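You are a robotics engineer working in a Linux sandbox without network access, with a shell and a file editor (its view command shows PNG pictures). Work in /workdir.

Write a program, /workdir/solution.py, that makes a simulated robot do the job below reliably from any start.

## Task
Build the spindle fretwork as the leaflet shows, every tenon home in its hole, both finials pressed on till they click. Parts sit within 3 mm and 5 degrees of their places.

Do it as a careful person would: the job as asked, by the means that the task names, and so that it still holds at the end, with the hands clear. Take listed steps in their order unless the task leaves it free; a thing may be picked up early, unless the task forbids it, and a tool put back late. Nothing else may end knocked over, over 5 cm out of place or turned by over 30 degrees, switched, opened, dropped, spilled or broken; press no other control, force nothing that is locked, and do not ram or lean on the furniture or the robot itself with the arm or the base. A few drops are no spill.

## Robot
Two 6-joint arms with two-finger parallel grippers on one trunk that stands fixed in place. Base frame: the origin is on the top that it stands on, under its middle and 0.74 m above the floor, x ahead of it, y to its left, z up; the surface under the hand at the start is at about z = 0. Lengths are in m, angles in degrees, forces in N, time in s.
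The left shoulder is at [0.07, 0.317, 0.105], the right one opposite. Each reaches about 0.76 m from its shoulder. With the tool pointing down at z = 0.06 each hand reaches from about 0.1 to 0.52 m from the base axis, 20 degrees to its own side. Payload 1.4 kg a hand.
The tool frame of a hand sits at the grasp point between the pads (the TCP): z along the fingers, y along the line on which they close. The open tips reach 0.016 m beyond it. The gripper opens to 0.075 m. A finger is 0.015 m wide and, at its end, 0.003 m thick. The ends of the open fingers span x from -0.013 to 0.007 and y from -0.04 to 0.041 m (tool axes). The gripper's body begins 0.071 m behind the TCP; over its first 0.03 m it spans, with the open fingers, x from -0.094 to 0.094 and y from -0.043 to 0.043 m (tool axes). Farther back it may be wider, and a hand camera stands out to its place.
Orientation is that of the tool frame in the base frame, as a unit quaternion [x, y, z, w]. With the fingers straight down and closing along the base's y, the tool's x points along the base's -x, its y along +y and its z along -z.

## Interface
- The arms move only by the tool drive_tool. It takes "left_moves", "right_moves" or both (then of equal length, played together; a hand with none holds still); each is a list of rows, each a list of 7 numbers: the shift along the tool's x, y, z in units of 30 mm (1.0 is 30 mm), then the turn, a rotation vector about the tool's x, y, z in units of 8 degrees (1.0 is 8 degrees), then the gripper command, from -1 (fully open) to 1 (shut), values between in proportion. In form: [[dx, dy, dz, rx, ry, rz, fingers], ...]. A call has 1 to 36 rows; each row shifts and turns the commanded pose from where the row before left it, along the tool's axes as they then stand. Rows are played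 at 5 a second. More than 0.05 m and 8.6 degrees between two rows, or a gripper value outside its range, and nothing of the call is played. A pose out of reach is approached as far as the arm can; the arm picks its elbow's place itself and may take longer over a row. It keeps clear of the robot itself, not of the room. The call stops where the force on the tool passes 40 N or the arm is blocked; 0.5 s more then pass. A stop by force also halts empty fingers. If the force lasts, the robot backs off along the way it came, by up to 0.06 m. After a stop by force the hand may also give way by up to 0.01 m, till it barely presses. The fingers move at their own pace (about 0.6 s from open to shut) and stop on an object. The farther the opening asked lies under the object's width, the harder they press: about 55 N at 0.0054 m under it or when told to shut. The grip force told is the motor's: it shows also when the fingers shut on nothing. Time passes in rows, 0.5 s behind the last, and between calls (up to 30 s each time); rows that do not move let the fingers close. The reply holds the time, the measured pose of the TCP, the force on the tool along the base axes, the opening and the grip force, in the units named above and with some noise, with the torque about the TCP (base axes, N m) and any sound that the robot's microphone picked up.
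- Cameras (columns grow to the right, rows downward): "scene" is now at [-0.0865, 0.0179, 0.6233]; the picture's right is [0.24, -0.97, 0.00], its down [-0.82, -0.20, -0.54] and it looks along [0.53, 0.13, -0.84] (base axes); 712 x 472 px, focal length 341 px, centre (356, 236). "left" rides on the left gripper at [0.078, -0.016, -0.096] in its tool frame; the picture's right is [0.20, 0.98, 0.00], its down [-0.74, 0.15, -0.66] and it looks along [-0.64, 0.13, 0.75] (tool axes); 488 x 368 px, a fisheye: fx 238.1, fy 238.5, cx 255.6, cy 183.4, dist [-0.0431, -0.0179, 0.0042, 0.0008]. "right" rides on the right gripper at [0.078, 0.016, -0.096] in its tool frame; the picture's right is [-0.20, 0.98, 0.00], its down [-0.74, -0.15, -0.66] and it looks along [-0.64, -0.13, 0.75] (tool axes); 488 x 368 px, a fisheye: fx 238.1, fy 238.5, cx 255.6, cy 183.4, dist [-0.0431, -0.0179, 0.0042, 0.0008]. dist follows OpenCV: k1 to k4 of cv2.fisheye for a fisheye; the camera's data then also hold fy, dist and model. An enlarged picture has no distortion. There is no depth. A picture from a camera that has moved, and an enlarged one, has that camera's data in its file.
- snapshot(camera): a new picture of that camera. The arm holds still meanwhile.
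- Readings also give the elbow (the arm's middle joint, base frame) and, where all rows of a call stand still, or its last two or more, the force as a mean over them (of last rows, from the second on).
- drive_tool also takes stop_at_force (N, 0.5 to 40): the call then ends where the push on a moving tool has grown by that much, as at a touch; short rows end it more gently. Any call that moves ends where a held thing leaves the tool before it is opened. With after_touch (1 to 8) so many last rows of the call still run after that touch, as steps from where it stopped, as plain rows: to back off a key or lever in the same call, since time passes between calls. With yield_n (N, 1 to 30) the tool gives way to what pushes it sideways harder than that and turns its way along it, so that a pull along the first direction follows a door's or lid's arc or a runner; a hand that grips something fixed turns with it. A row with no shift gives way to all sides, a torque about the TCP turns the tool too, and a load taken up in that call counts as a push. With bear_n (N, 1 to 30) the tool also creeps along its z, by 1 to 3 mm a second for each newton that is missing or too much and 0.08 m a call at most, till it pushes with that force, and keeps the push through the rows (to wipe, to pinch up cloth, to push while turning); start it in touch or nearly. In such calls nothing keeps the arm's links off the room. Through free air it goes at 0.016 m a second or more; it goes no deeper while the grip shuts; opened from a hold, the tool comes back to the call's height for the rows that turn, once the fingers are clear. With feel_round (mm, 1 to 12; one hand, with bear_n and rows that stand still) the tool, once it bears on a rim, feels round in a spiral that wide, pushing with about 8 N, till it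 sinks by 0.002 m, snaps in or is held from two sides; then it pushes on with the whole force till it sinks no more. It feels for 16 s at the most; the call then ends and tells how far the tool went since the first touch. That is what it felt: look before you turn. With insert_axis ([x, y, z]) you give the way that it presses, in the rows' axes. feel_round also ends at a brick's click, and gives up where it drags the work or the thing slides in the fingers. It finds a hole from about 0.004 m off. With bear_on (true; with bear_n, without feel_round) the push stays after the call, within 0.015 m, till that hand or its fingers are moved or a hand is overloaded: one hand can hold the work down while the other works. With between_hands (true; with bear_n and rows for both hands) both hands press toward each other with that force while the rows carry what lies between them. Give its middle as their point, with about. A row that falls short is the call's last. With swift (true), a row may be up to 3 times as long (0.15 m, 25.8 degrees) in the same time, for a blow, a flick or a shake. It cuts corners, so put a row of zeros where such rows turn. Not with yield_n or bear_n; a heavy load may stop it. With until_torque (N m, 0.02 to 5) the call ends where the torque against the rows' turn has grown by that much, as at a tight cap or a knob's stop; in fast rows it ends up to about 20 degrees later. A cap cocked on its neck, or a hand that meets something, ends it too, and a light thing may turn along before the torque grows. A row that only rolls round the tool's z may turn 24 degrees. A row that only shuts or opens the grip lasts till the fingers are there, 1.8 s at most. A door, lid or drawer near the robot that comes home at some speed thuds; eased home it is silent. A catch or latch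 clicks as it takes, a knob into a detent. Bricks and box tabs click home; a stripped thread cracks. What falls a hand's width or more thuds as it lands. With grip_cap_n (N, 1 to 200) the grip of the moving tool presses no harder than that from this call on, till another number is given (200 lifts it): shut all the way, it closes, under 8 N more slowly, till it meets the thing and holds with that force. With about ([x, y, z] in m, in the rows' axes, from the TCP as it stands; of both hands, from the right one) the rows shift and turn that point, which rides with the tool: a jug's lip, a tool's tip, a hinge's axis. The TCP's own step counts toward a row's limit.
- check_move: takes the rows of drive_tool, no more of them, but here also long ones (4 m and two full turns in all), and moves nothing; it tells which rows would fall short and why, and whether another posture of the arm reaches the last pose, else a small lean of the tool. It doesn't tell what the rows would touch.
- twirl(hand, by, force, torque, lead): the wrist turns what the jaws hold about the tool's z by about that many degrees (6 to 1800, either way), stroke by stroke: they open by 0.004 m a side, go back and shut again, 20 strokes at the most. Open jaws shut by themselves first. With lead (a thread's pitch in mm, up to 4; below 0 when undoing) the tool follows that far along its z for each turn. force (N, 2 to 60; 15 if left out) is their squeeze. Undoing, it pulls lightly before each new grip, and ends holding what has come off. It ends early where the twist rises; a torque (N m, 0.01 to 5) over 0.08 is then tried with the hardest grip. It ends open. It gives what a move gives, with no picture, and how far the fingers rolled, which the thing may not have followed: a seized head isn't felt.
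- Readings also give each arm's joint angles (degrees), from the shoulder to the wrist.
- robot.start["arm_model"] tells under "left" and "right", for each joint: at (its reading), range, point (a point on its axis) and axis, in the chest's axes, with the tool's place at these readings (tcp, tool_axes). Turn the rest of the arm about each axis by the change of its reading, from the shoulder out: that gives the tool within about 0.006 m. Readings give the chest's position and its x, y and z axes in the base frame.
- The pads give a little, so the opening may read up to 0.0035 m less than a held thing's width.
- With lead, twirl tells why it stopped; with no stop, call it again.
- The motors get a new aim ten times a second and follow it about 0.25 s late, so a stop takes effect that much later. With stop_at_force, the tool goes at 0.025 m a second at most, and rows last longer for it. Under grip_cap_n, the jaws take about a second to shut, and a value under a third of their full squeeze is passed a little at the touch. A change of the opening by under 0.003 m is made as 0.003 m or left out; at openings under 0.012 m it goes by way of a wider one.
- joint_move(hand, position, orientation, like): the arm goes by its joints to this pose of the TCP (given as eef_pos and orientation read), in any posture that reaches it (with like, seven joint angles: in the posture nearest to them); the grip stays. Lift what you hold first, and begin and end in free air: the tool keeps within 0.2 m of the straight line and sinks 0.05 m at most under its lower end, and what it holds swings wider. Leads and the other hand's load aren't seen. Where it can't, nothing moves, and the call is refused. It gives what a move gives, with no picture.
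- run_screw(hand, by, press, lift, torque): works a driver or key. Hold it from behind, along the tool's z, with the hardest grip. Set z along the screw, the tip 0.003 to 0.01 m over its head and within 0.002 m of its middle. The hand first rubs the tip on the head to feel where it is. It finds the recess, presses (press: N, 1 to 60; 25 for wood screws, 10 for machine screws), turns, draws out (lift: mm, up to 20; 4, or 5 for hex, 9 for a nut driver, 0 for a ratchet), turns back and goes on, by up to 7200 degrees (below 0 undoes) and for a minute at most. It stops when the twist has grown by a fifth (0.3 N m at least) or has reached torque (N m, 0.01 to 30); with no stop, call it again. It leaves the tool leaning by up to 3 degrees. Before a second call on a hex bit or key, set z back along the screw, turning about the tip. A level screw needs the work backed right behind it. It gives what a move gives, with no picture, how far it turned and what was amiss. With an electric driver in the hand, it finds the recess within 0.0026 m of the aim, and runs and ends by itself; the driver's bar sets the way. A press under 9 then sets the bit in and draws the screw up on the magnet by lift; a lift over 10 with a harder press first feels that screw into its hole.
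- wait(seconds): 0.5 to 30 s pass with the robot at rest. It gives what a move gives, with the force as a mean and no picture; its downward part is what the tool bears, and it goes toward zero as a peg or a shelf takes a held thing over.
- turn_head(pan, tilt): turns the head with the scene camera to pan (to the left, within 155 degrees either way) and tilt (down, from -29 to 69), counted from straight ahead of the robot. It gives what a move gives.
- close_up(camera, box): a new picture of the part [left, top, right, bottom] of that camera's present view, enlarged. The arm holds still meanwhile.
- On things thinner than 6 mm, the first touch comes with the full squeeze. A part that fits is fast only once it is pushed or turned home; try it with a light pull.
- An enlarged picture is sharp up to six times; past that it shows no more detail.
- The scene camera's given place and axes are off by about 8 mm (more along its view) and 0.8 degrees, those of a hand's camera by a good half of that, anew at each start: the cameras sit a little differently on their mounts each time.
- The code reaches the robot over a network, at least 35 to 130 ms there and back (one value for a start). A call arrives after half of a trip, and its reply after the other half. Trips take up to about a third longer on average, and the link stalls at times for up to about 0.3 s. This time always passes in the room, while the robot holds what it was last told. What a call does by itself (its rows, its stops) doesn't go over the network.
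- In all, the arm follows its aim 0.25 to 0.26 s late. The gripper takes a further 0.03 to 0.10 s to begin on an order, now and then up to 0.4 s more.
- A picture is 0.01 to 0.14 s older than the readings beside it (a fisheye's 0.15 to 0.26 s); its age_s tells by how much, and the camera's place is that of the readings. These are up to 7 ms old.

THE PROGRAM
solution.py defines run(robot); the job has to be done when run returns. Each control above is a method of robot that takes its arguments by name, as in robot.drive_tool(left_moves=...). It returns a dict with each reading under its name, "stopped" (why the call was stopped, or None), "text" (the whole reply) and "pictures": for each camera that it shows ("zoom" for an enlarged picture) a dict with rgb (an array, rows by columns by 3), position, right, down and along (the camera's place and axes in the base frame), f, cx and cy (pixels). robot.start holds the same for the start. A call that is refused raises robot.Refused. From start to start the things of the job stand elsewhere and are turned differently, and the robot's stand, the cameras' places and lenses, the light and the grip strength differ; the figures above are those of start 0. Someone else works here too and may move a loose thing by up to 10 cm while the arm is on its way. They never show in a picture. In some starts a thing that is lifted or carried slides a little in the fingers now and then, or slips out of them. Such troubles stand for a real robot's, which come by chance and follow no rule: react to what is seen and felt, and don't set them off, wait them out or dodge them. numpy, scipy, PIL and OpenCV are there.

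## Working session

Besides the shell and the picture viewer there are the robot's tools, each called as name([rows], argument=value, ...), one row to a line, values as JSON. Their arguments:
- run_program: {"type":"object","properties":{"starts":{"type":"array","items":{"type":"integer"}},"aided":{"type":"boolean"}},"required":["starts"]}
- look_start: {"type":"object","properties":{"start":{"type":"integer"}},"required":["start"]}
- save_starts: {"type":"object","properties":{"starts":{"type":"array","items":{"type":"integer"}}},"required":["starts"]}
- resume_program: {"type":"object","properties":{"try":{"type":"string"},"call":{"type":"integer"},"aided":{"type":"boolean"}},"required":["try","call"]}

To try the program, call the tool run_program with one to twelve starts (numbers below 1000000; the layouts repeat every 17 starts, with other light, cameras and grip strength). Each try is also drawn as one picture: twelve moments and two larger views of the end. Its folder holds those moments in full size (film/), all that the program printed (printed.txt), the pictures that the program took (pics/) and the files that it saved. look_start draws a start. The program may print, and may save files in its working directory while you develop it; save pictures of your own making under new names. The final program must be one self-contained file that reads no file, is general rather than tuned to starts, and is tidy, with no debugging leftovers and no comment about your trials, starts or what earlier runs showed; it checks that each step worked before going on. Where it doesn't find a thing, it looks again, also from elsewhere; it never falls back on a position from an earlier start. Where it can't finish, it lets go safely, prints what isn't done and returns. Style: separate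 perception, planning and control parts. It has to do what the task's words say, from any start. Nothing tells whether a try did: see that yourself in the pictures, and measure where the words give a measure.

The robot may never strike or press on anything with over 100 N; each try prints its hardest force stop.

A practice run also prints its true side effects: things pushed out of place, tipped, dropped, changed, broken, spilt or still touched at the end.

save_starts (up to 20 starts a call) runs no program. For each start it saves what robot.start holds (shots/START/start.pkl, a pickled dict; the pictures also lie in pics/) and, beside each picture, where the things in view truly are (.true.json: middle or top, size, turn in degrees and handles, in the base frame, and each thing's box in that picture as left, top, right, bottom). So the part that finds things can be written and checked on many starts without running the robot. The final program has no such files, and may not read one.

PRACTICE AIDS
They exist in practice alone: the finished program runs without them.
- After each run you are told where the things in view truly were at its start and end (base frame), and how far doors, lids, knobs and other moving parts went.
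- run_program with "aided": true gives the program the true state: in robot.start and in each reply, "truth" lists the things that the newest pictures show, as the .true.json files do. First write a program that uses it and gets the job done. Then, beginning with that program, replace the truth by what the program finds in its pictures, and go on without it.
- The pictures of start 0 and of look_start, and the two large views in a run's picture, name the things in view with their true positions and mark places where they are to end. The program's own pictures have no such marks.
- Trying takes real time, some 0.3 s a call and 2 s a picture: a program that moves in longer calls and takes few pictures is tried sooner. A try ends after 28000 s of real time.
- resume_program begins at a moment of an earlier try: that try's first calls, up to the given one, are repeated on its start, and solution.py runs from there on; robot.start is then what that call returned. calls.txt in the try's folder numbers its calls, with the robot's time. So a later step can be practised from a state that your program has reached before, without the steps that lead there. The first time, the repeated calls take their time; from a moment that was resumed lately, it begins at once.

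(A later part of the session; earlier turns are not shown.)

```bash
cd /workdir; cat src/c2_belief.py src/c3_eyes.py
```

```text
# ======================================================================================
# Perception: what the program believes
# ======================================================================================

class Unknown:
    """Six numbers that are being estimated: a pose or a set of joint angles."""

    def __init__(self, value, first_row):
        self.value, self.rows = value, np.arange(first_row, first_row + 6)

    def nudged(self, change):
        return self.value + change if self.value.ndim == 1 else self.value @ pose_exp(change)


class Table:
    """The frame that everything else is counted from."""

    unknowns = ()

    @staticmethod
    def pose():
        return np.eye(4)


TABLE = Table()


def relative(frame, other):
    """The pose of other as seen from frame."""
    return inverse(frame.pose()) @ other.pose()


class Belief:
    """One Kalman filter over the errors of arms and cameras and the places of all things."""

    def __init__(self):
        self.unknowns, self.cov = [], np.zeros((0, 0))

    def add(self, value, cov):
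        self.unknowns.append(Unknown(value, len(self.cov)))
        self.cov = np.pad(self.cov, (0, 6))
        self.loosen(self.unknowns[-1], cov)
        return self.unknowns[-1]

    def loosen(self, unknown, cov):
        self.cov[np.ix_(unknown.rows, unknown.rows)] += cov

    def fade(self, unknown, share, cov):
        """Keeps only that share of what is known; the rest returns to the covariance given."""
        self.cov[unknown.rows] *= share
        self.cov[:, unknown.rows] *= share
        self.loosen(unknown, (1 - share ** 2) * cov)

    def linearise(self, frame, other):
        """The relative pose of two frames and how it changes with each unknown."""
        T, slopes = relative(frame, other), np.zeros((6, len(self.cov)))
        back = inverse(T)
        for unknown in set(frame.unknowns) ^ set(other.unknowns):
            value = unknown.value
            for row, change in zip(unknown.rows, np.eye(6) * 1e-6):
                unknown.value = unknown.nudged(change)
                slopes[:, row] = pose_log(back @ relative(frame, other)) / 1e-6
                unknown.value = value
        return T, slopes

    def predict(self, frame, other):
        T, slopes = self.linearise(frame, other)
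        return T, slopes @ self.cov @ slopes.T

    def fuse(self, frame, other, anchor, information, pull):
        """Takes in a measurement of the relative pose, given as information and pull about the anchor pose."""
        before, total = [unknown.value for unknown in self.unknowns], np.zeros(len(self.cov))
        for _ in range(3):
            T, slopes = self.linearise(frame, other)
            gain = self.cov @ slopes.T @ np.linalg.inv(np.eye(6) + information @ slopes @ self.cov @ slopes.T)
            total = gain @ (pull - information @ (pose_log(inverse(anchor) @ T) - slopes @ total))
            for unknown, value in zip(self.unknowns, before):
                unknown.value = value
                unknown.value = unknown.nudged(total[unknown.rows])
        self.cov -= gain @ information @ slopes @ self.cov
        self.cov = (self.cov + self.cov.T) / 2

    def hand_over(self, thing, parent):
        """From now on the thing rides on another parent; it stays where it is."""
        thing.place.value, slopes = self.linearise(parent, thing)
        thing.parent = parent
        self.cov[thing.place.rows] = slopes @ self.cov
        self.cov[:, thing.place.rows] = self.cov @ slopes.T

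    def set_down(self, thing, parent, place, cov):
        """Forgets where the thing was and takes it to be at that place on its parent."""
        thing.parent, thing.place.value = parent, place
        self.fade(thing.place, 0.0, cov)


class Thing:
    """A part or a rack, at some place on its parent: the table, another thing or a hand."""

    def __init__(self, belief, kind, parent, place, cov):
        self.kind, self.shape, self.parent = kind, SHAPES[kind], parent
        self.place = belief.add(place, cov)
        self.home, self.clicked, self.presses = False, False, 0

    @property
    def unknowns(self):
        return self.parent.unknowns + (self.place,)

    def pose(self):
        return self.parent.pose() @ self.place.value

    def middle(self):
        return carry(self.pose(), self.shape.middle)

    def outline(self, low=-1.0):
        """Points in the table's frame that span the thing; of a rod, only from that height on."""
        shape = self.shape
        if isinstance(shape, Bar):
            points = itertools.product(np.linspace(-1, 1, 12) * shape.half[0], (-shape.half[1], shape.half[1]), (0, shape.size[2]))
        else:
            heights = np.linspace(max(low, shape.low), shape.high, 8)
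            points = [shape.radius * heading(a * np.pi / 3) + height * UP for a in range(6) for height in heights]
        return carry(self.pose(), list(points))

    def ends(self):
        """The points of the thing's frame that lead the way into its seat."""
        return self.shape.holes[[0, -1]] * [1, 1, 0] if isinstance(self.shape, Bar) else self.shape.low * UP[None]

    def rides_on(self, frame):
        return self.parent is frame or isinstance(self.parent, Thing) and self.parent.rides_on(frame)


class Arm:
    """Where a tool truly is: its readings, plus joint offsets, a shifted foot and a drift that comes with moving."""

    DRIFT = spread(1.4, 0.28)

    def __init__(self, belief, side, readings):
        self.belief, self.side, self.gap = belief, side, readings[side + "_finger_gap"]
        self.offsets = belief.add(np.zeros(6), np.diag(np.array([1.0, 1.0, 1.2, 3.2, 1.8, 3.0]) * DEG) ** 2)
        self.foot = belief.add(pose(p=arm_foot(side)), spread((16, 7, 7), (0.35, 0.6, 0.1)))
        self.drift = belief.add(np.eye(4), self.DRIFT)
        self.unknowns = (self.offsets, self.foot, self.drift)
        # These errors largely cancel at the finger tips in a working posture.
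        self.joints = AT_WORK
        belief.fuse(TABLE, self, self.pose(), np.diag([1, 1, 1, 0, 0, 0]) / (6 * MM) ** 2, np.zeros(6))
        self.joints = joints_for(side, self.read_tool(readings))

    def read_tool(self, readings):
        turn = Rotation.from_quat(readings[self.side + "_orientation"]).as_matrix()
        return pose(turn, readings[self.side + "_eef_pos"])

    def reading(self):
        return tool_pose(self.side, self.joints)

    def moved_to(self, reading):
        joints = joints_for(self.side, reading)
        if joints is not None:
            share = np.exp(-np.linalg.norm(joints - self.joints) / (45 * DEG))
            self.drift.value = blend(np.eye(4), self.drift.value, share)
            self.belief.fade(self.drift, share, self.DRIFT)
            self.joints = joints

    def footing(self):
        return self.foot.value @ pose(p=-arm_foot(self.side))

    def pose(self):
        return self.footing() @ tool_pose(self.side, self.joints + self.offsets.value) @ self.drift.value

    def joints_at(self, T):
        """The joint readings at which the tool truly has pose T, or None."""
        joints = joints_for(self.side, inverse(self.footing()) @ T @ inverse(self.drift.value))
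        return None if joints is None else joints - self.offsets.value

    def balls_at(self, joints, gap, load=()):
        centres, radii = arm_balls(self.side, joints + self.offsets.value, gap, load)
        return carry(self.footing(), centres), radii

    def body(self, joints=None):
        centres, radii = self.balls_at(self.joints if joints is None else joints, self.gap)
        return Cloud(np.c_[centres[0], radii])


class Camera:
    """A camera on a hand, or the scene camera on the table's frame, a little off its told place."""

    def __init__(self, belief, name, picture, parent):
        self.name, self.parent, self.lens = name, parent, picture
        self.size = np.array(picture["rgb"].shape[1::-1])
        self.balance = None
        self.told = camera_pose(picture) if parent is TABLE else inverse(parent.reading()) @ camera_pose(picture)
        self.mount = belief.add(self.told, spread((6, 6, 13), 0.6) if parent is TABLE else spread((3.2, 3.2, 7), 0.35))
        self.unknowns = parent.unknowns + (self.mount,)
        self.fingers = None if parent is TABLE else Thing(belief, "fingers", parent, np.eye(4), spread((0.4, 0.3, 0.7), 0.15))

    def pose(self):
        return self.parent.pose() @ self.mount.value

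    def pixels(self, points):
        """Where points of the camera's frame lie in its plain picture."""
        lens, aside = self.lens, np.linalg.norm(points[..., :2], axis=-1, keepdims=True) + 1e-9
        angle = np.arctan2(aside, points[..., 2:])
        if lens.get("model") == "fisheye":
            angle = np.minimum(angle, 80 * DEG)
            out = angle * (1 + sum(k * angle ** (2 * n + 2) for n, k in enumerate(lens["dist"])))
        else:
            out = np.tan(np.minimum(angle, 85 * DEG))
        return points[..., :2] / aside * out * lens["f"] + [lens["cx"], lens["cy"]]

    def covers(self, points):
        pixels = self.pixels(points)
        ahead = points[..., 2] > np.cos(52 * DEG) * np.linalg.norm(points, axis=-1)
        return ((pixels > 2) & (pixels < self.size - 2)).all(-1) & ahead


class World:
    """The arms, the cameras, the things found so far and the spots on the table that they have covered."""

    def __init__(self, start):
        self.belief, self.things, self.ground = Belief(), [], []
        self.arms = {side: Arm(self.belief, side, start) for side in SIDES}
        self.cameras = {name: Camera(self.belief, name, start["pictures"][name], self.arms.get(name, TABLE))
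                        for name in ("scene", *SIDES)}

    def add(self, kind, parent, place, cov):
        self.things.append(Thing(self.belief, kind, parent, place, cov))
        return self.things[-1]

    def forget(self, thing):
        self.things = [other for other in self.things if other is not thing and not other.rides_on(thing)]

    def carry_over(self, riders, old, new):
        """Puts what rode on a bar on that bar as it was found anew, which may be end for end."""
        turn = pose(rot_z(np.pi if relative(old, new)[0, 0] < 0 else 0))
        for rider in riders:
            if rider.parent is old:
                rider.parent, rider.place.value = new, turn @ rider.place.value
        self.things += riders

    def all_of(self, *kinds):
        return [thing for thing in self.things if thing.kind in kinds]

    def all_on(self, parent):
        return [thing for thing in self.things if thing.parent is parent]

    def riders(self, frame):
        return [thing for thing in self.things if thing.rides_on(frame)]

    def screens(self, camera, but=None):
        """All that may block the view of that camera: (shape, pose in the camera's frame)."""
        back = inverse(camera.pose())
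        return [(thing.shape, back @ thing.pose()) for thing in self.things if thing is not but] + self.arm_screens(camera)

    def arm_screens(self, camera):
        back, found = inverse(camera.pose()), []
        for arm in self.arms.values():
            if arm is camera.parent:
                found += [(hull, back @ arm.pose()) for hull in finger_hulls(arm.gap)]
            else:
                found.append((arm.body(), back))
        return found


# ======================================================================================
# Perception: looking at known things
# ======================================================================================

CELL = 2.5 * MM
WORK_AREA = np.stack(np.meshgrid(np.arange(0.02, 0.58, CELL), np.arange(-0.36, 0.64, CELL), 0, indexing="ij"), -1)[:, :, 0]
IN_HOLE = spread((0.2, 0.2, 0.1), (0.2, 0.2, 0.01))
LEANING = respread(spread(0.1, (1.2, 1.2, 0)), pose(p=10 * MM * UP))


def on_table(shape, T, shift, turn):
    """The covariance of a shape at pose T that may have been slid (mm) and turned (degrees) on the table."""
    return respread(spread((shift, shift, 0), (0, 0, turn)), pose(T[:3, :3], -T[:3, :3] @ shape.middle))


def slid(thing, shift, turn):
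    return on_table(thing.shape, thing.pose(), shift, turn)


def in_fingers(thing, shift, turn):
    """The covariance of a held thing that may have slid (mm) and swivelled (degrees) between the pads."""
    return respread(spread((shift, 0.05 * shift, shift), (0.1 * turn, turn, 0.1 * turn)), thing.place.value)


def unscreened(camera, points, chosen, screens):
    """Those of the chosen points (table frame) that no screen hides from the camera."""
    points, chosen = carry(inverse(camera.pose()), points), chosen.copy()
    for screen, T in screens:
        local = carry(inverse(T), points[chosen])
        chosen[chosen] = ~screen.hides(inverse(T)[:3, 3], local, 4 * MM) & (screen.distance(local) > 4 * MM)
    return chosen


class Eyes:
    """Takes enlarged pictures and corrects the belief by them."""

    def __init__(self, robot, world):
        self.robot, self.world, self.belief = robot, world, world.belief

    def shoot(self, camera, points, pad=8 * MM):
        """An enlarged picture of those of the points (table frame) that the camera covers, or None."""
        points = carry(inverse(camera.pose()), np.reshape(points, (-1, 3)))
        points = points[camera.covers(points)]
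        if not len(points):
            return None
        pixels, pad = camera.pixels(points), pad * camera.lens["f"] / np.linalg.norm(points, axis=1, keepdims=True)
        return self.shoot_box(camera, (pixels - pad).min(0), (pixels + pad).max(0))

    def shoot_box(self, camera, low, high):
        middle, half = (low + high) / 2, np.maximum((high - low) / 2, camera.size / 16)
        box = np.r_[np.maximum(middle - half, 0), np.minimum(middle + half, camera.size)]
        picture = self.robot.close_up(camera=camera.name, box=[float(edge) for edge in box])["pictures"]["zoom"]
        if camera.parent is not TABLE:
            camera.parent.moved_to(camera_pose(picture) @ inverse(camera.told))
        if camera.balance is None:
            camera.balance = self.white_balance(View(picture, np.ones(3)), camera)
        return View(picture, camera.balance)

    def overview(self, camera):
        """A picture of as much of the work area as the camera has before it."""
        if camera.parent is TABLE:
            return self.shoot(camera, WORK_AREA[::10, ::10])
        return self.shoot_box(camera, camera.size * (0.22, 0), camera.size * (0.82, 0.66))

    @staticmethod
    def sample(view, camera, points):
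        """The colours at a grid of points in the table's frame, and which of them lie within the view."""
        points = carry(inverse(camera.pose()), points)
        pixels = view.project(points)
        return view.read(view.rgb, pixels), view.holds(pixels) & (points[..., 2] > 0.05)

    def white_balance(self, view, camera):
        """The gains that make the table grey: it is what most of the lighter part of the work area shows."""
        colours, shown = self.sample(view, camera, WORK_AREA[::3, ::3])
        shown = unscreened(camera, WORK_AREA[::3, ::3], shown, self.world.screens(camera))
        colours = colours[shown & (colours.max(-1) < 250)]
        if len(colours) < 50:
            return np.ones(3)
        lightness = colours.mean(1, keepdims=True) + 1
        return 1 / np.median((colours / lightness)[lightness[:, 0] >= np.percentile(lightness, 40)], axis=0)

    def fit(self, view, camera, thing, leeway=None):
        expected, cov = self.belief.predict(camera, thing)
        cov = cov + spread(0.3, 0.15) + (0 if leeway is None else leeway)
        return align(view, thing.shape, expected, cov, self.world.screens(camera, thing))

    def try_out(self, view, camera, parent, guesses, screens):
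        """The fit of each guess (kind, place on the parent, covariance), none of which is taken into the belief."""
        base, base_cov = self.belief.predict(camera, parent)
        return [align(view, SHAPES[kind], base @ place, respread(base_cov, place) + cov + spread(0.3, 0.15), screens)
                for kind, place, cov in guesses]

    def accept(self, camera, thing, fit):
        """Takes a fit into the belief, allowing for what the shapes and the edges cannot tell exactly."""
        sight = thing.shape.middle - inverse(fit.anchor)[:3, 3]
        floor = spread(0.08, 0.03 if isinstance(thing.shape, Bar) else 0.08 * 0.1 / thing.shape.reach)
        floor[:3, :3] += np.outer(sight, sight) * (0.0002 / thing.shape.reach ** 0.7) ** 2
        soften = np.linalg.inv(np.eye(6) + fit.information @ floor)
        self.belief.fuse(camera, thing, fit.anchor, soften @ fit.information, soften @ fit.pull)

    def observe(self, view, camera, thing, leeways=()):
        """Seeks the thing where it should be, then with each leeway. True or False: seen or not. None: out of sight."""
        for leeway in (None, *leeways):
            fit = self.fit(view, camera, thing, leeway)
            if not fit.in_sight:
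                return None
            if fit.good:
                if leeway is not None:
                    self.belief.loosen(thing.place, leeway)
                self.accept(camera, thing, fit)
                return True
        return False

    def observe_fingers(self, view, camera):
        """Finds how a hand's camera sits on its mount from the outline of the fully open fingers."""
        expected, cov = self.belief.predict(camera, camera.fingers)
        fit = align(view, camera.fingers.shape, expected, cov + spread(0.2, 0.1))
        if fit.good and fit.quality > 0.7:
            self.accept(camera, camera.fingers, fit)

    def observe_setting(self, view, camera, base, spot, but=None):
        """Takes the bearings from the bar that a base stands on and from what it carries near a spot."""
        while base is not TABLE and base.parent is not TABLE:
            base = base.parent
        if base is not TABLE:
            self.observe(view, camera, base, [slid(base, 3, 2)])
            riders = [rider for rider in self.world.riders(base) if rider is not but]
            riders.sort(key=lambda rider: rider.shape.distance(carry(inverse(rider.pose()), [spot]))[0])
            for rider in riders[:3]:
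                self.observe(view, camera, rider, [LEANING] if rider.kind in RODS else [])

    def gauge(self, view, camera, part, seat):
        """Finds how high above its seat a part stands. True or False: seen or plainly not there. None: cannot tell."""
        play = spread((0.3, 0.3, 3), (0.7, 0.7, 0.15))
        guesses = [(part.kind, shifted(seat.place, height * UP), play) for height in np.arange(0, seat.stroke + 3 * MM, 6 * MM)]
        fits = self.try_out(view, camera, seat.base, guesses, self.world.screens(camera, part))
        fit, (_, place, _) = max(zip(fits, guesses), key=lambda pair: pair[0].merit if pair[0].in_sight else 0)
        if fit.good and fit.quality > 0.62:
            self.belief.set_down(part, seat.base, place, play)
            self.accept(camera, part, fit)
            return True
        return False if fit.quality < 0.4 and all(fit.in_sight and fit.open_share > 0.4 for fit in fits) else None
```

```bash
cd /workdir; cat src/e_control.py src/f1_survey.py
```

```text
# ======================================================================================
# Control
# ======================================================================================

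ROW_SHIFT, ROW_TURN, MOST_ROWS = 30 * MM, 8 * DEG, 36
FAINT_FORCE = 3.0
SINKING = 0.22 * MM  # how much lower than it is the tool reads for each newton that it bears


def stride(a, b):
    """The size of a move between two poses, with turns counted at a hand's length."""
    change = pose_log(inverse(a) @ b)
    return max(np.linalg.norm(change[:3]), 0.25 * np.linalg.norm(change[3:]))


class Hand:
    """Moves one arm and its fingers. Poses handed to it are true poses of the tool in the table's frame."""

    def __init__(self, robot, world, side):
        self.robot, self.world, self.side = robot, world, side
        self.arm, self.camera = world.arms[side], world.cameras[side]
        self.fingers, self.reply, self.snaps = -1.0, robot.start, 0

    def play(self, readings, rest=1, start=None, **options):
        """Drives from the present reading through further ones, a row each, and rests for some rows."""
        poses = [self.arm.reading() if start is None else start] + list(readings)
        changes = [pose_log(inverse(a) @ b) for a, b in zip(poses, poses[1:])] + [np.zeros(6)] * rest
        rows = [[*map(float, change / np.repeat([ROW_SHIFT, ROW_TURN], 3)), self.fingers] for change in changes]
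        for first in range(0, len(rows), MOST_ROWS):
            try:
                self.reply = self.robot.drive_tool(**{self.side + "_moves": rows[first:first + MOST_ROWS]}, **options)
            except self.robot.Refused as refusal:
                raise Trouble("a move was refused: %s" % refusal) from refusal
            for arm in self.world.arms.values():
                arm.moved_to(arm.read_tool(self.reply))
                arm.gap = self.reply[arm.side + "_finger_gap"]
            self.snaps += any(word in self.reply["text"].partition("heard")[2] for word in ("snap", "click"))
            if self.reply["stopped"]:
                raise Trouble("the %s arm was stopped: %s" % (self.side, self.reply["stopped"]))

    def set_fingers(self, gap):
        order = float(np.clip(1 - 2 * gap / WIDEST_GAP, -1, 1))
        if order != self.fingers:
            self.fingers = order
            self.play([], rest=3)

    def reading_at(self, T):
        joints = self.arm.joints_at(T)
        if joints is None or joint_room(self.side, joints) < -1.5 * DEG:
            raise Trouble("the %s arm cannot reach that pose" % self.side)
        return tool_pose(self.side, joints)

    def glide(self, T, step=8 * MM, rest=1):
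        """Goes straight to a pose nearby."""
        start, end = self.arm.reading(), self.reading_at(T)
        count = 1 + int(stride(start, end) / step)
        self.play([blend(start, end, k / count) for k in range(1, count + 1)], rest)

    def miss(self, T, point):
        """How far a point that rides on the tool is from where pose T would have it."""
        return carry(self.arm.pose(), point) - carry(T, point)

    def force(self):
        """The upward force on the tool, as the motors tell it."""
        return self.reply.get(self.side + "_mean force", self.reply[self.side + "_ft_force"])[2]

    def settle(self, T, tolerance=0.7 * MM, points=((0, 0, 0),), step=8 * MM):
        """Glides to a pose and makes up for what the soft joints fall short of, unless something is in the way."""
        for _ in range(4):
            self.glide(T, step)
            if np.linalg.norm(self.miss(T, points), axis=1).max() < tolerance or self.force() > 7:
                break

    def wrist_bend(self, point, force):
        """How far the joints of the soft wrist yield to an upward force at a point of the tool."""
        lever = self.arm.reading()[:3, :3] @ point
        return joint_levers(self.side, self.arm.joints) @ np.r_[force * UP, np.cross(lever, force * UP)] * JOINT_GIVE

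    def reaim(self, aim, new_aim):
        """Changes the posture that the joints aim at, which under load is not the one they have."""
        new_aim = np.clip(new_aim, LOWEST - 2 * DEG, HIGHEST + 2 * DEG)
        poses = tool_pose(self.side, between(aim, new_aim, 3 * MM))
        self.play(poses[1:], 3, poses[0])
        return new_aim

    def push(self, seated, point, end, firm, most):
        """Lowers a point of the tool toward a height above where the pose seated has it, and tells the height reached.

        It stops at a snap, at the force most, or near the end where the force is by firm above that of sliding.
        The wrist is aimed as far beyond its place as the load bends it back, so that the push stays upright."""
        self.play([], rest=3)
        idle, snaps, height = self.force(), self.snaps, self.miss(seated, point)[2]
        step, force, drag, aim, bent = 2.5 * MM, 0.0, 0.0, self.arm.joints, np.zeros(6)
        for _ in range(80):
            step = min(step, max(height - end + 1 * MM, 1.2 * MM))
            goal = joints_for(self.side, self.reading_at(shifted(seated, (height - step) * UP)))
            bend = self.wrist_bend(point, force)
            aim = self.reaim(aim, aim + goal - self.arm.joints - (bend - bent))
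            bent, before, height = bend, height, self.miss(seated, point)[2]
            force = self.force() - idle if self.force() - idle > FAINT_FORCE else 0.0
            lag = self.arm.reading()[2, 3] - tool_pose(self.side, aim + bent)[2, 3]
            at_end = height < end + 2 * MM and force > drag + firm or height + SINKING * force < end - 1.5 * MM
            if at_end or force > most or lag > (8 + force) * MM or self.snaps > snaps:
                break
            sliding = before - height > 0.6 * step
            drag = force if sliding and height > end + 3 * MM else drag
            step = min(1.5 * step, 8 * MM) if sliding else 1.2 * MM
        if force or lag > 2 * MM:
            self.reaim(aim, self.arm.joints)
        return height + SINKING * force

    def withdraw(self, shift):
        """Shifts the tool that far, or as far as the arm can."""
        for share in (1, 0.75, 0.5, 0.25):
            T = shifted(self.arm.pose(), share * shift)
            joints = self.arm.joints_at(T)
            if joints is not None and joint_room(self.side, joints) > -1 * DEG:
                return self.glide(T, 6 * MM)

    def back_off(self, distance=BACK_OFF):
        self.withdraw(-distance * self.arm.pose()[:3, 2])

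    def follow(self, route, obstacles):
        """Goes along a route of postures, slowly at its corners and where it is tight."""
        legs = [between(a, b, 3 * MM) for a, b in zip(route, route[1:])]
        path = np.concatenate([legs[0][:1]] + [leg[1:] for leg in legs])
        poses = tool_pose(self.side, path)
        way = np.r_[0, np.cumsum([stride(a, b) for a, b in zip(poses, poses[1:])])]
        corners = way[np.r_[0, np.cumsum([len(leg) - 1 for leg in legs])]]
        pace = np.clip(obstacles.clearance(path)[0], 8 * MM, 32 * MM)
        pace = np.minimum(pace, np.sqrt((5 * MM) ** 2 + 14 * MM * np.abs(way[:, None] - corners).min(1)))
        times = np.r_[0, np.cumsum(np.diff(way) / pace[1:])]
        ticks = np.linspace(0, times[-1], 2 + int(times[-1]))[1:]
        self.play(tool_pose(self.side, np.array([np.interp(ticks, times, joint) for joint in path.T]).T))

    def travel_to(self, joints):
        if joint_travel(joints - self.arm.joints) > 5 * MM:
            obstacles = Obstacles(self.world, self.arm, self.arm.gap)
            self.follow(find_route(obstacles, self.arm.joints, joints), obstacles)

    def travel(self, T):
        self.travel_to(joints_for(self.side, self.reading_at(T)))

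    def park(self):
        if joint_travel(PARKED[self.side] - self.arm.joints) > 30 * MM:
            self.travel_to(PARKED[self.side])

    def rise(self):
        """From the starting pose straight up, leaning the tool as the wrist needs it, to above all parts."""
        start, wrist = self.arm.reading(), heading(self.arm.joints[0] + np.pi / 2)
        heights = np.linspace(start[2, 3], 0.27, 12)[1:]
        self.play([pose(rot_exp(-wrist * np.interp(z, (0.14, 0.27), (0, 30 * DEG))) @ start[:3, :3], [*start[:2, 3], z])
                   for z in heights])


# ======================================================================================
# Control: looking around
# ======================================================================================

BARS = {"bottom rail": 1, "top rail": 1, "rack": 2}
TOUR = ((0, 35, 0.4), (35, 45, 0.3), (-30, 30, 0.3), (30, 45, 0.3), (-35, 55, 0.3), (20, 25, 0.35))


class Survey:
    """Moves the arms out of the scene camera's way, or their cameras about, to learn where everything is."""

    def __init__(self, robot):
        self.world = World(robot.start)
        self.eyes = Eyes(robot, self.world)
        self.finder, self.scene = Finder(self.eyes), self.world.cameras["scene"]
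        self.hands = {side: Hand(robot, self.world, side) for side in SIDES}
        self.hand, self.learnt, self.unsorted = None, set(), {}

    def begin(self):
        for hand in self.hands.values():
            hand.rise()
        for view, camera in self.outlooks():
            self.find_bars(view, camera)
            self.finder.find_loose(view, camera, SHAPES)
            if all(len(self.world.all_of(kind)) == count for kind, count in BARS.items()):
                break
        for rail in self.world.all_of("bottom rail"):
            self.use(self.sides_by_ease(rail.middle())[0])
        self.sort_rods()

    def park(self):
        for hand in sorted(self.hands.values(), key=lambda hand: hand is not self.hand):
            hand.park()

    def use(self, side):
        """Makes way for that arm and, the first time, learns its errors."""
        for hand in self.hands.values():
            if hand.side != side:
                hand.park()
        self.hand = self.hands[side]
        if side not in self.learnt:
            self.learn_arm(self.hand)
            self.learnt.add(side)
        return self.hand

    def sides_by_ease(self, target):
        return sorted(SIDES, key=lambda side: np.linalg.norm(target - arm_foot(side)) - 0.25 * (side in self.learnt))

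    def view_from_hand(self, hand, target, *wish):
        """Takes the hand to where its camera sees the target; tells if there is such a place."""
        joints = plan_viewpoint(self.world, hand.arm, target, *wish)
        if joints is not None:
            hand.travel_to(joints)
        return joints is not None

    def observe_bars(self, view, camera, target):
        bars = [bar for bar in self.world.all_on(TABLE) if bar.kind in BARS]
        for bar in sorted(bars, key=lambda bar: np.linalg.norm(bar.middle() - target)):
            self.eyes.observe(view, camera, bar)

    def learn_arm(self, hand):
        """Finds the errors of an arm and its camera by looking at the nearest rails and racks from several sides."""
        bars = [bar.middle() for bar in self.world.all_on(TABLE) if bar.kind in BARS]
        bars.sort(key=lambda middle: np.linalg.norm(middle - arm_foot(hand.side)))
        for target, wish in zip(itertools.cycle(bars[:3]), TOUR):
            if self.view_from_hand(hand, target, *wish):
                view = self.eyes.overview(hand.camera)
                self.eyes.observe_fingers(view, hand.camera)
                self.observe_bars(view, hand.camera, target)

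    def outlooks(self):
        """Overviews (view, camera) of the table: the scene camera's, then the hands' of what has been hidden so far."""
        self.park()
        view, camera = self.eyes.overview(self.scene), self.scene
        cells, spots = WORK_AREA[::4, ::4] + 12 * MM * UP, list(WORK_AREA[48::60, 40::64].reshape(-1, 3))
        interest = np.exp(np.minimum(Fence(self.world.ground).distance(cells.reshape(-1, 3)), 0) / 0.08)
        for _ in range(10):
            if view is not None:
                yield view, camera
                shown = unscreened(camera, cells, self.eyes.sample(view, camera, cells)[1], self.world.screens(camera))
                interest *= np.where(shown.ravel(), 0.1, 1)
            target = spots.pop(np.argmax((cdist(spots, cells.reshape(-1, 3)) < 0.11) @ interest))
            hand, view = self.use(self.sides_by_ease(target)[0]), None
            if self.view_from_hand(hand, target, 0, 15, 0.35):
                view, camera = self.eyes.overview(hand.camera), hand.camera
                self.observe_bars(view, camera, target)

    def find_bars(self, view, camera):
        for kind, count in BARS.items():
            for _ in range(count - len(self.world.all_of(kind))):
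                bar = self.finder.find_bar(view, camera, kind)
                if bar is not None and kind == "rack":
                    self.doubt_holes(bar)

    def doubt_holes(self, rack):
        """Until they have been looked at, the holes of a rack that seem free count as holding the thickest rod."""
        for hole in free_holes(self.world, rack):
            self.unsorted[self.world.add("post", rack, pose(p=hole), IN_HOLE)] = []

    def sort_rods(self):
        """Looks at the racks from the side to tell what stands in their doubtful holes."""
        for rack in self.world.all_of("rack"):
            rods = [rod for rod in self.world.all_on(rack) if rod in self.unsorted]
            for side, tilt, offset in itertools.product(self.sides_by_ease(rack.middle()), (50, 35), (0, 35)):
                if all(is_clear(self.unsorted[rod]) for rod in rods):
                    break
                hand, target = self.use(side), rack.middle() + 60 * MM * UP
                outward, across = target - arm_foot(side), rack.pose()[:3, 1]
                swing = np.arctan(np.cross(outward, across)[2] / (outward @ across + 1e-9)) / DEG
                if self.view_from_hand(hand, target, np.clip(swing, -55, 55) - np.sign(swing) * offset, tilt, 0.35):
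                    view = self.eyes.shoot(hand.camera, np.concatenate([thing.outline() for thing in (rack, *rods)]))
                    if view and self.eyes.observe(view, hand.camera, rack, [slid(rack, 3, 2)]):
                        for rod in rods:
                            self.unsorted[rod] += self.finder.rod_scores(view, hand.camera, rod)
            for rod in rods:
                kind = rod_kind(self.unsorted.pop(rod))
                self.world.forget(rod)
                if kind is not None:
                    self.world.add(kind, rack, rod.place.value, IN_HOLE)

    def free_parts(self, kind):
        return [part for part in self.world.all_of(kind) if part.parent is TABLE or getattr(part.parent, "kind", "") == "rack"]

    def seek(self, kind):
        """Looks from one place after another until a free part of that kind is known."""
        if kind in RODS:
            for rack in self.world.all_of("rack"):
                self.doubt_holes(rack)
            self.sort_rods()
        for view, camera in self.outlooks() if not self.free_parts(kind) else ():
            self.find_bars(view, camera)
            self.finder.find_loose(view, camera, [kind])
            self.sort_rods()
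            if self.free_parts(kind):
                return
        if not self.free_parts(kind):
            raise Trouble("no %s is to be found" % kind)

    def take_stock(self):
        """Checks on what lies on the table with the scene camera, forgets what is gone and seeks it anew."""
        self.park()
        moved = [thing for thing in self.world.all_on(TABLE) if self.check_on(thing) is False]
        riders = {thing: self.world.riders(thing) for thing in moved}
        for thing in moved:
            self.world.forget(thing)
        view = self.eyes.overview(self.scene)
        for thing in moved:
            found = riders[thing] and self.finder.find_bar(view, self.scene, thing.kind)
            if found:
                self.world.carry_over(riders[thing], thing, found)
        self.find_bars(view, self.scene)
        self.finder.find_loose(view, self.scene, SHAPES)
        self.sort_rods()

    def check_on(self, thing):
        view = self.eyes.shoot(self.scene, thing.outline(), 25 * MM)
        return view and self.eyes.observe(view, self.scene, thing, [slid(thing, 3, 2), slid(thing, 10, 6)])
```

```bash
cd /workdir; cat src/f2_handling.py src/g_job.py
```

```text
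# ======================================================================================
# Control: handling the parts
# ======================================================================================

ENTRY = 4 * MM


class Handling:
    """Takes parts up, seats them and presses them home, watching them all the way."""

    def __init__(self, survey):
        self.world, self.eyes, self.scene = survey.world, survey.eyes, survey.scene
        self.belief, self.grip = survey.world.belief, None

    def held_by(self, hand):
        return next(iter(self.world.all_on(hand.arm)), None)

    def sight_loose(self, hand, part):
        """Checks on a part that is about to be taken."""
        view = self.eyes.shoot(hand.camera, part.outline(), 15 * MM)
        if view is not None:
            self.eyes.observe_setting(view, hand.camera, part.parent, part.middle(), part)
            leeways = [slid(part, 2, 3), slid(part, 7, 10)] if part.parent is TABLE else [LEANING, spread(1, 2)]
            if self.eyes.observe(view, hand.camera, part, leeways):
                return
        raise Trouble("the %s is not where it was" % part.kind)

    def sight_held(self, hand, part, seat=None):
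        """Finds how a part sits in the fingers and, given its seat, where that is."""
        points = part.outline()
        if seat is not None and isinstance(getattr(seat.base, "shape", None), Turned):
            points = np.r_[points, seat.base.outline(90 * MM)]
        self.belief.loosen(part.place, in_fingers(part, 0.3, 0.3))
        view = self.eyes.shoot(hand.camera, points, 15 * MM)
        leeways = [in_fingers(part, 3, 3), in_fingers(part, 10, 8), in_fingers(part, 16, 22)]
        if not (view and self.eyes.observe(view, hand.camera, part, leeways)):
            raise Trouble("the %s is not in the fingers as it should be" % part.kind)
        if seat is not None:
            self.eyes.observe_setting(view, hand.camera, seat.base, carry(part.pose(), part.ends()).mean(0))

    def sight_whole(self, part, rail):
        """Looks at the held top rail over all the rods with the scene camera, which sees both of its ends."""
        view = self.eyes.shoot(self.scene, np.r_[part.outline(), rail.outline()])
        for thing in (rail, *self.world.all_on(rail), part) if view else ():
            self.eyes.observe(view, self.scene, thing)

    def pick(self, hand, plan):
        part, base, self.grip = plan.part, plan.part.parent, plan.grip
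        hand.set_fingers(plan.grip.opening)
        hand.travel(backed_off(part.pose() @ plan.tool))
        self.sight_loose(hand, part)
        if not best_station(Obstacles(self.world, hand.arm, plan.grip.opening - MM), [approach(part.pose() @ plan.tool)], 0):
            raise Trouble("the way to the %s is not free" % part.kind)
        hand.glide(backed_off(part.pose() @ plan.tool, 18 * MM))
        self.sight_loose(hand, part)
        hand.settle(part.pose() @ plan.tool, 1 * MM, step=5 * MM)
        hand.set_fingers(0)
        if not -4.5 * MM < hand.arm.gap - plan.grip.width < 1.5 * MM:
            raise Trouble("the fingers missed the %s" % part.kind)
        held = inverse(plan.tool)
        self.belief.set_down(part, hand.arm, held, respread(spread((1.5, 0.4, 1.5), (0.7, 2, 0.7)), held))
        self.lift_clear(hand, part, 0 if base is TABLE else base.shape.size[2])
        if base is not TABLE:
            self.belief.loosen(base.place, slid(base, 1, 0.5))

    def lift_clear(self, hand, part, level):
        """Raises a held part till it is seen to hang above that level."""
        for _ in range(3):
            hand.withdraw(max(level + 12 * MM - part.outline()[:, 2].min(), 8 * MM) * UP)
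            self.sight_held(hand, part)
            if part.outline()[:, 2].min() > level + 4 * MM:
                return
        raise Trouble("the %s does not come clear" % part.kind)

    def line_up(self, hand, part, seat, like):
        """Brings the leading points of a held part right above where they go in."""
        for attempt in range(6):
            self.sight_held(hand, part, seat)
            if part.kind == "top rail" and seat.base is not TABLE:
                self.sight_whole(part, seat.base)
            aim, points = seat.tool_for(part, seat.stroke + 4 * MM, like), carry(part.place.value, part.ends())
            miss = np.linalg.norm(hand.miss(aim, points)[:, :2], axis=1).max()
            doubt = np.sqrt(np.trace(self.belief.predict(seat, part)[1][:2, :2]))
            if seat.base is TABLE or attempt and miss < (0.8 + 0.15 * attempt) * MM and doubt < 1.3 * MM:
                return
            hand.settle(aim, 0.6 * MM, points)
        raise Trouble("the %s cannot be lined up with its place" % part.kind)

    def put(self, hand, seat, plan):
        """Carries the held part to its seat, feels it in and lets go of it."""
        part, like, point = plan.part, seat.pose() @ plan.tool, plan.grip.depth * UP
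        hand.travel(seat.tool_for(part, seat.stroke + HOVER, like))
        for attempt in range(4):
            self.line_up(hand, part, seat, like)
            seated = shifted(seat.tool_for(part, seat.stroke, like), -seat.stroke * UP)
            if hand.push(seated, point, seat.stroke - ENTRY, np.inf, 7 + 4 * attempt) < seat.stroke - ENTRY + 0.5 * MM:
                break
            hand.glide(seat.tool_for(part, seat.stroke + HOVER, like))
        else:
            raise Trouble("the %s does not go into its place" % part.kind)
        snaps = hand.snaps
        try:
            hand.push(seated, point, seat.slack, 4, 6 if seat.base is TABLE else 22)
        finally:
            part.clicked = hand.snaps > snaps
            self.let_go(hand, part, seat.base)
        if seat.base is not TABLE:
            self.inspect(hand.camera, part, seat)

    def let_go(self, hand, part, base):
        hand.set_fingers(self.grip.opening)
        self.belief.hand_over(part, base)
        self.belief.loosen(part.place, slid(part, 2, 4) + spread(1, 2) if base is TABLE else spread(0.5, 0.5))
        self.shake_up(base)
        hand.back_off()

    def shake_up(self, base):
        """Allows for what the touch of a hand may have done to the base and to what it stands on."""
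        while base is not TABLE:
            self.belief.loosen(base.place, slid(base, 1, 0.4) if base.parent is TABLE else 0.1 * LEANING)
            base = base.parent

    def inspect(self, camera, part, seat):
        """Looks how high a part stands on its seat, with the scene camera too if need be; tells as Eyes.gauge does."""
        way = np.concatenate([carry(shifted(seat.pose(), height * UP) @ inverse(part.pose()), part.outline())
                              for height in (0, seat.stroke)])
        seen = None
        for camera in dict.fromkeys((self.scene,) if part.kind == "top rail" else ()) | {camera: None, self.scene: None}:
            view = self.eyes.shoot(camera, way, 20 * MM)
            if view is not None:
                self.eyes.observe_setting(view, camera, seat.base, seat.pose()[:3, 3], part)
                seen = self.judge(view, camera, part, seat)
            if seen:
                break
        return seen

    def judge(self, view, camera, part, seat):
        seen = self.eyes.gauge(view, camera, part, seat)
        if seen is not None:
            low = seat.height_of(part) < (2.5 if part.presses else 1.7) * MM
            part.home = seen and low and (part.clicked or part.kind != "finial")
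        return seen

    def press(self, hand, seat, plan):
        """Bears on a part that is not home yet: with the finger tips on a ball, else with the part in the grip."""
        part, grip = plan.part, plan.grip

        def tool():
            return seat.pose() @ pose(p=max(seat.height_of(part), 0) * UP) @ plan.tool

        hand.set_fingers(grip.opening)
        hand.travel(backed_off(tool(), STEP_BACK))
        planned = tool()
        if not self.inspect(hand.camera, part, seat):
            raise Trouble("the %s is not to be seen in its place" % part.kind)
        if part.home or stride(planned, tool()) > 6 * MM:
            return
        hand.glide(backed_off(tool(), STEP_BACK))
        hand.settle(shifted(tool(), (0 if grip.pinch else 3 * MM) * UP), step=5 * MM)
        hand.set_fingers(0 if grip.pinch else grip.width)
        snaps, most = hand.snaps, min(26 + 5 * part.presses, 36)
        try:
            firm = most if part.kind == "finial" else 5 + 5 * part.presses
            hand.push(seat.pose() @ plan.tool, grip.depth * UP, 0, firm, most)
        finally:
            part.clicked, part.presses = part.clicked or hand.snaps > snaps, part.presses + 1
            hand.set_fingers(grip.opening)
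            self.shake_up(seat.base)
            hand.back_off(STEP_BACK)
        self.inspect(hand.camera, part, seat)

    def get_clear(self, hand):
        """After a mishap: forgets a part that was lost and takes the hand away from whatever it is at."""
        part = self.held_by(hand)
        if part is not None and hand.arm.gap < 4 * MM:
            self.world.forget(part)
            part = None
        if part is None and hand.fingers == 1:
            hand.set_fingers(self.grip.opening)
        if Obstacles(self.world, hand.arm, hand.arm.gap).clearance(hand.arm.joints)[0, 0] < 6 * MM:
            hand.withdraw(25 * MM * (-hand.arm.pose()[:3, 2] if part is None else UP))


# ======================================================================================
# The job
# ======================================================================================

# The leaflet's steps: each part and the hole of the bottom rail that it goes into or over.
STEPS = (("post", 1), ("post", 7), ("spindle", 3), ("spindle", 5), ("low dowel", 2), ("low dowel", 6), ("high dowel", 4),
         ("ball", 2), ("ball", 4), ("ball", 6), ("top rail", 4), ("finial", 1), ("finial", 7))
ROD_IN_HOLE = {hole: kind for kind, hole in STEPS if kind in RODS}
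COLLARS = {"low dowel": 30, "high dowel": 72}
MOST_SETBACKS = 10


class Job:
    """Works through the leaflet, always on the first part that is not home."""

    def __init__(self, robot):
        self.survey = Survey(robot)
        self.world, self.handling = self.survey.world, Handling(self.survey)

    def seat_for(self, kind, hole):
        """The seat of a step, or None while what it rests on is missing."""
        rails = self.world.all_of("bottom rail")
        if not rails:
            return None
        if kind in RODS:
            return Seat(kind, rails[0], pose(p=rails[0].shape.holes[hole - 1]), 19)
        if kind == "top rail":
            return Seat(kind, rails[0], pose(p=154 * MM * UP), 30)
        rod = self.occupant(self.seat_for(ROD_IN_HOLE[hole], hole))
        if rod is None:
            return None
        if kind == "finial":
            return Seat(kind, rod, pose(p=148 * MM * UP), 12, 3.5)
        collar = COLLARS[rod.kind]
        return Seat(kind, rod, pose(p=(collar + 13) * MM * UP), 143 - collar, 98 - collar)

    def occupant(self, seat):
        parts = self.world.all_on(seat.base) if seat else []
        return next((part for part in parts if part.kind == seat.kind
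                     and np.linalg.norm(relative(seat, part)[:2, 3]) < 15 * MM), None)

    def open_steps(self):
        parts = [self.occupant(self.seat_for(*step)) for step in STEPS]
        return [step for step, part in zip(STEPS, parts) if part is None or not part.home]

    def choose(self, plans_for):
        """The best of the plans that each arm can make, with a leaning to the arm at work; that arm is made ready."""
        def liking(plan):
            return plan.merit + (plan.arm.side in self.survey.learnt) + (plan.arm is self.survey.hand.arm)

        arms = sorted(self.world.arms.values(), key=lambda arm: arm is not self.survey.hand.arm)
        plan = plans_for(arms[0])
        if plan is None or plan.merit < -3:
            plan = max(filter(None, (plan, plans_for(arms[1]))), key=liking, default=None)
        if plan is None:
            return None
        known = plan.arm.side in self.survey.learnt
        self.survey.use(plan.arm.side)
        return plan if known else self.choose(plans_for)

    def fetch(self, seat):
        """Takes up a part for the seat; if no arm can bring one there in one go, first moves one to a better spot."""
        if not self.survey.free_parts(seat.kind):
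            self.survey.seek(seat.kind)
        parts = self.survey.free_parts(seat.kind)
        plan = self.choose(lambda arm: best_plan(plan_transfer(self.world, arm, part, part.pose(), seat) for part in parts))
        if plan is not None:
            return self.handling.pick(self.survey.hand, plan)
        for part in parts:
            plan, rest = plan_relay(self.world, part, seat) or (None, None)
            if plan is not None:
                hand = self.survey.use(plan.arm.side)
                self.handling.pick(hand, plan_transfer(self.world, hand.arm, part, part.pose(), rest) or plan)
                return self.put_down(hand, part, [rest])
        raise Trouble("no arm can bring a %s to its place" % seat.kind)

    def put_down(self, hand, part, seats):
        """Puts the held part on the first of the seats that the arm can reach, else aside."""
        def rests():
            yield from sorted(rests_for(self.world, part),
                              key=lambda rest: (rest.base is TABLE, np.linalg.norm(rest.pose()[:3, 3] - part.middle())))

        for seat in itertools.chain(seats, rests()):
            plan = plan_leaving(self.world, hand.arm, part, seat, self.handling.grip, inverse(part.place.value))
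            if plan is not None:
                return self.handling.put(hand, seat, plan)
        raise Trouble("there is no place to put the %s" % part.kind)

    def finish(self, part, seat):
        if part.presses >= 5:
            raise Trouble("the %s does not go home" % part.kind)
        plan = self.choose(lambda arm: plan_pressing(self.world, arm, part, seat))
        if plan is None:
            raise Trouble("no arm can press the %s home" % part.kind)
        self.handling.press(self.survey.hand, seat, plan)

    def advance(self, kind, hole):
        """Does the next thing for one step."""
        seat, hand = self.seat_for(kind, hole), self.survey.hand
        if seat is None:
            return self.survey.seek("bottom rail")
        held, part = self.handling.held_by(hand), self.occupant(seat)
        if held is not None:
            self.put_down(hand, held, [seat] if held.kind == kind and part is None else [])
        elif part is not None:
            self.finish(part, seat)
        else:
            self.fetch(seat)

    def review(self):
        """Checks with the scene camera that what has been built is still there and home."""
        self.survey.park()
        eyes, scene = self.survey.eyes, self.survey.scene
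        for rail in self.world.all_of("bottom rail"):
            view = eyes.shoot(scene, np.concatenate([thing.outline() for thing in (rail, *self.world.riders(rail))]), 30 * MM)
            for step in STEPS if view and eyes.observe(view, scene, rail, [slid(rail, 3, 2)]) else ():
                seat = self.seat_for(*step)
                part = self.occupant(seat)
                if part is not None and self.handling.judge(view, scene, part, seat) is False:
                    self.world.forget(part)

    def recover(self):
        if self.survey.hand is None:
            return self.survey.begin()
        self.handling.get_clear(self.survey.hand)
        self.survey.take_stock()
        self.review()

    def build(self):
        for _ in range(2):
            for _ in range(6 * len(STEPS)):
                if not self.open_steps():
                    break
                self.advance(*self.open_steps()[0])
            self.review()
            if not self.open_steps():
                return
        raise Trouble("the parts do not stay home")

    def wind_up(self):
        """Puts aside whatever is still held and takes the arms away."""
        hand = self.survey.hand
        if hand is not None:
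            self.handling.get_clear(hand)
            if self.handling.held_by(hand) is not None:
                self.put_down(hand, self.handling.held_by(hand), [])
        self.survey.park()

    def do(self):
        for _ in range(MOST_SETBACKS):
            try:
                self.recover()
                self.build()
                print("The fretwork is built.")
                return
            except Trouble as trouble:
                print("Setback: %s." % trouble)
        try:
            self.wind_up()
        except Trouble as trouble:
            print("While winding up: %s." % trouble)
        print("Not done: " + ", ".join("the %s at hole %d" % step for step in self.open_steps()))


def run(robot):
    Job(robot).do()
```

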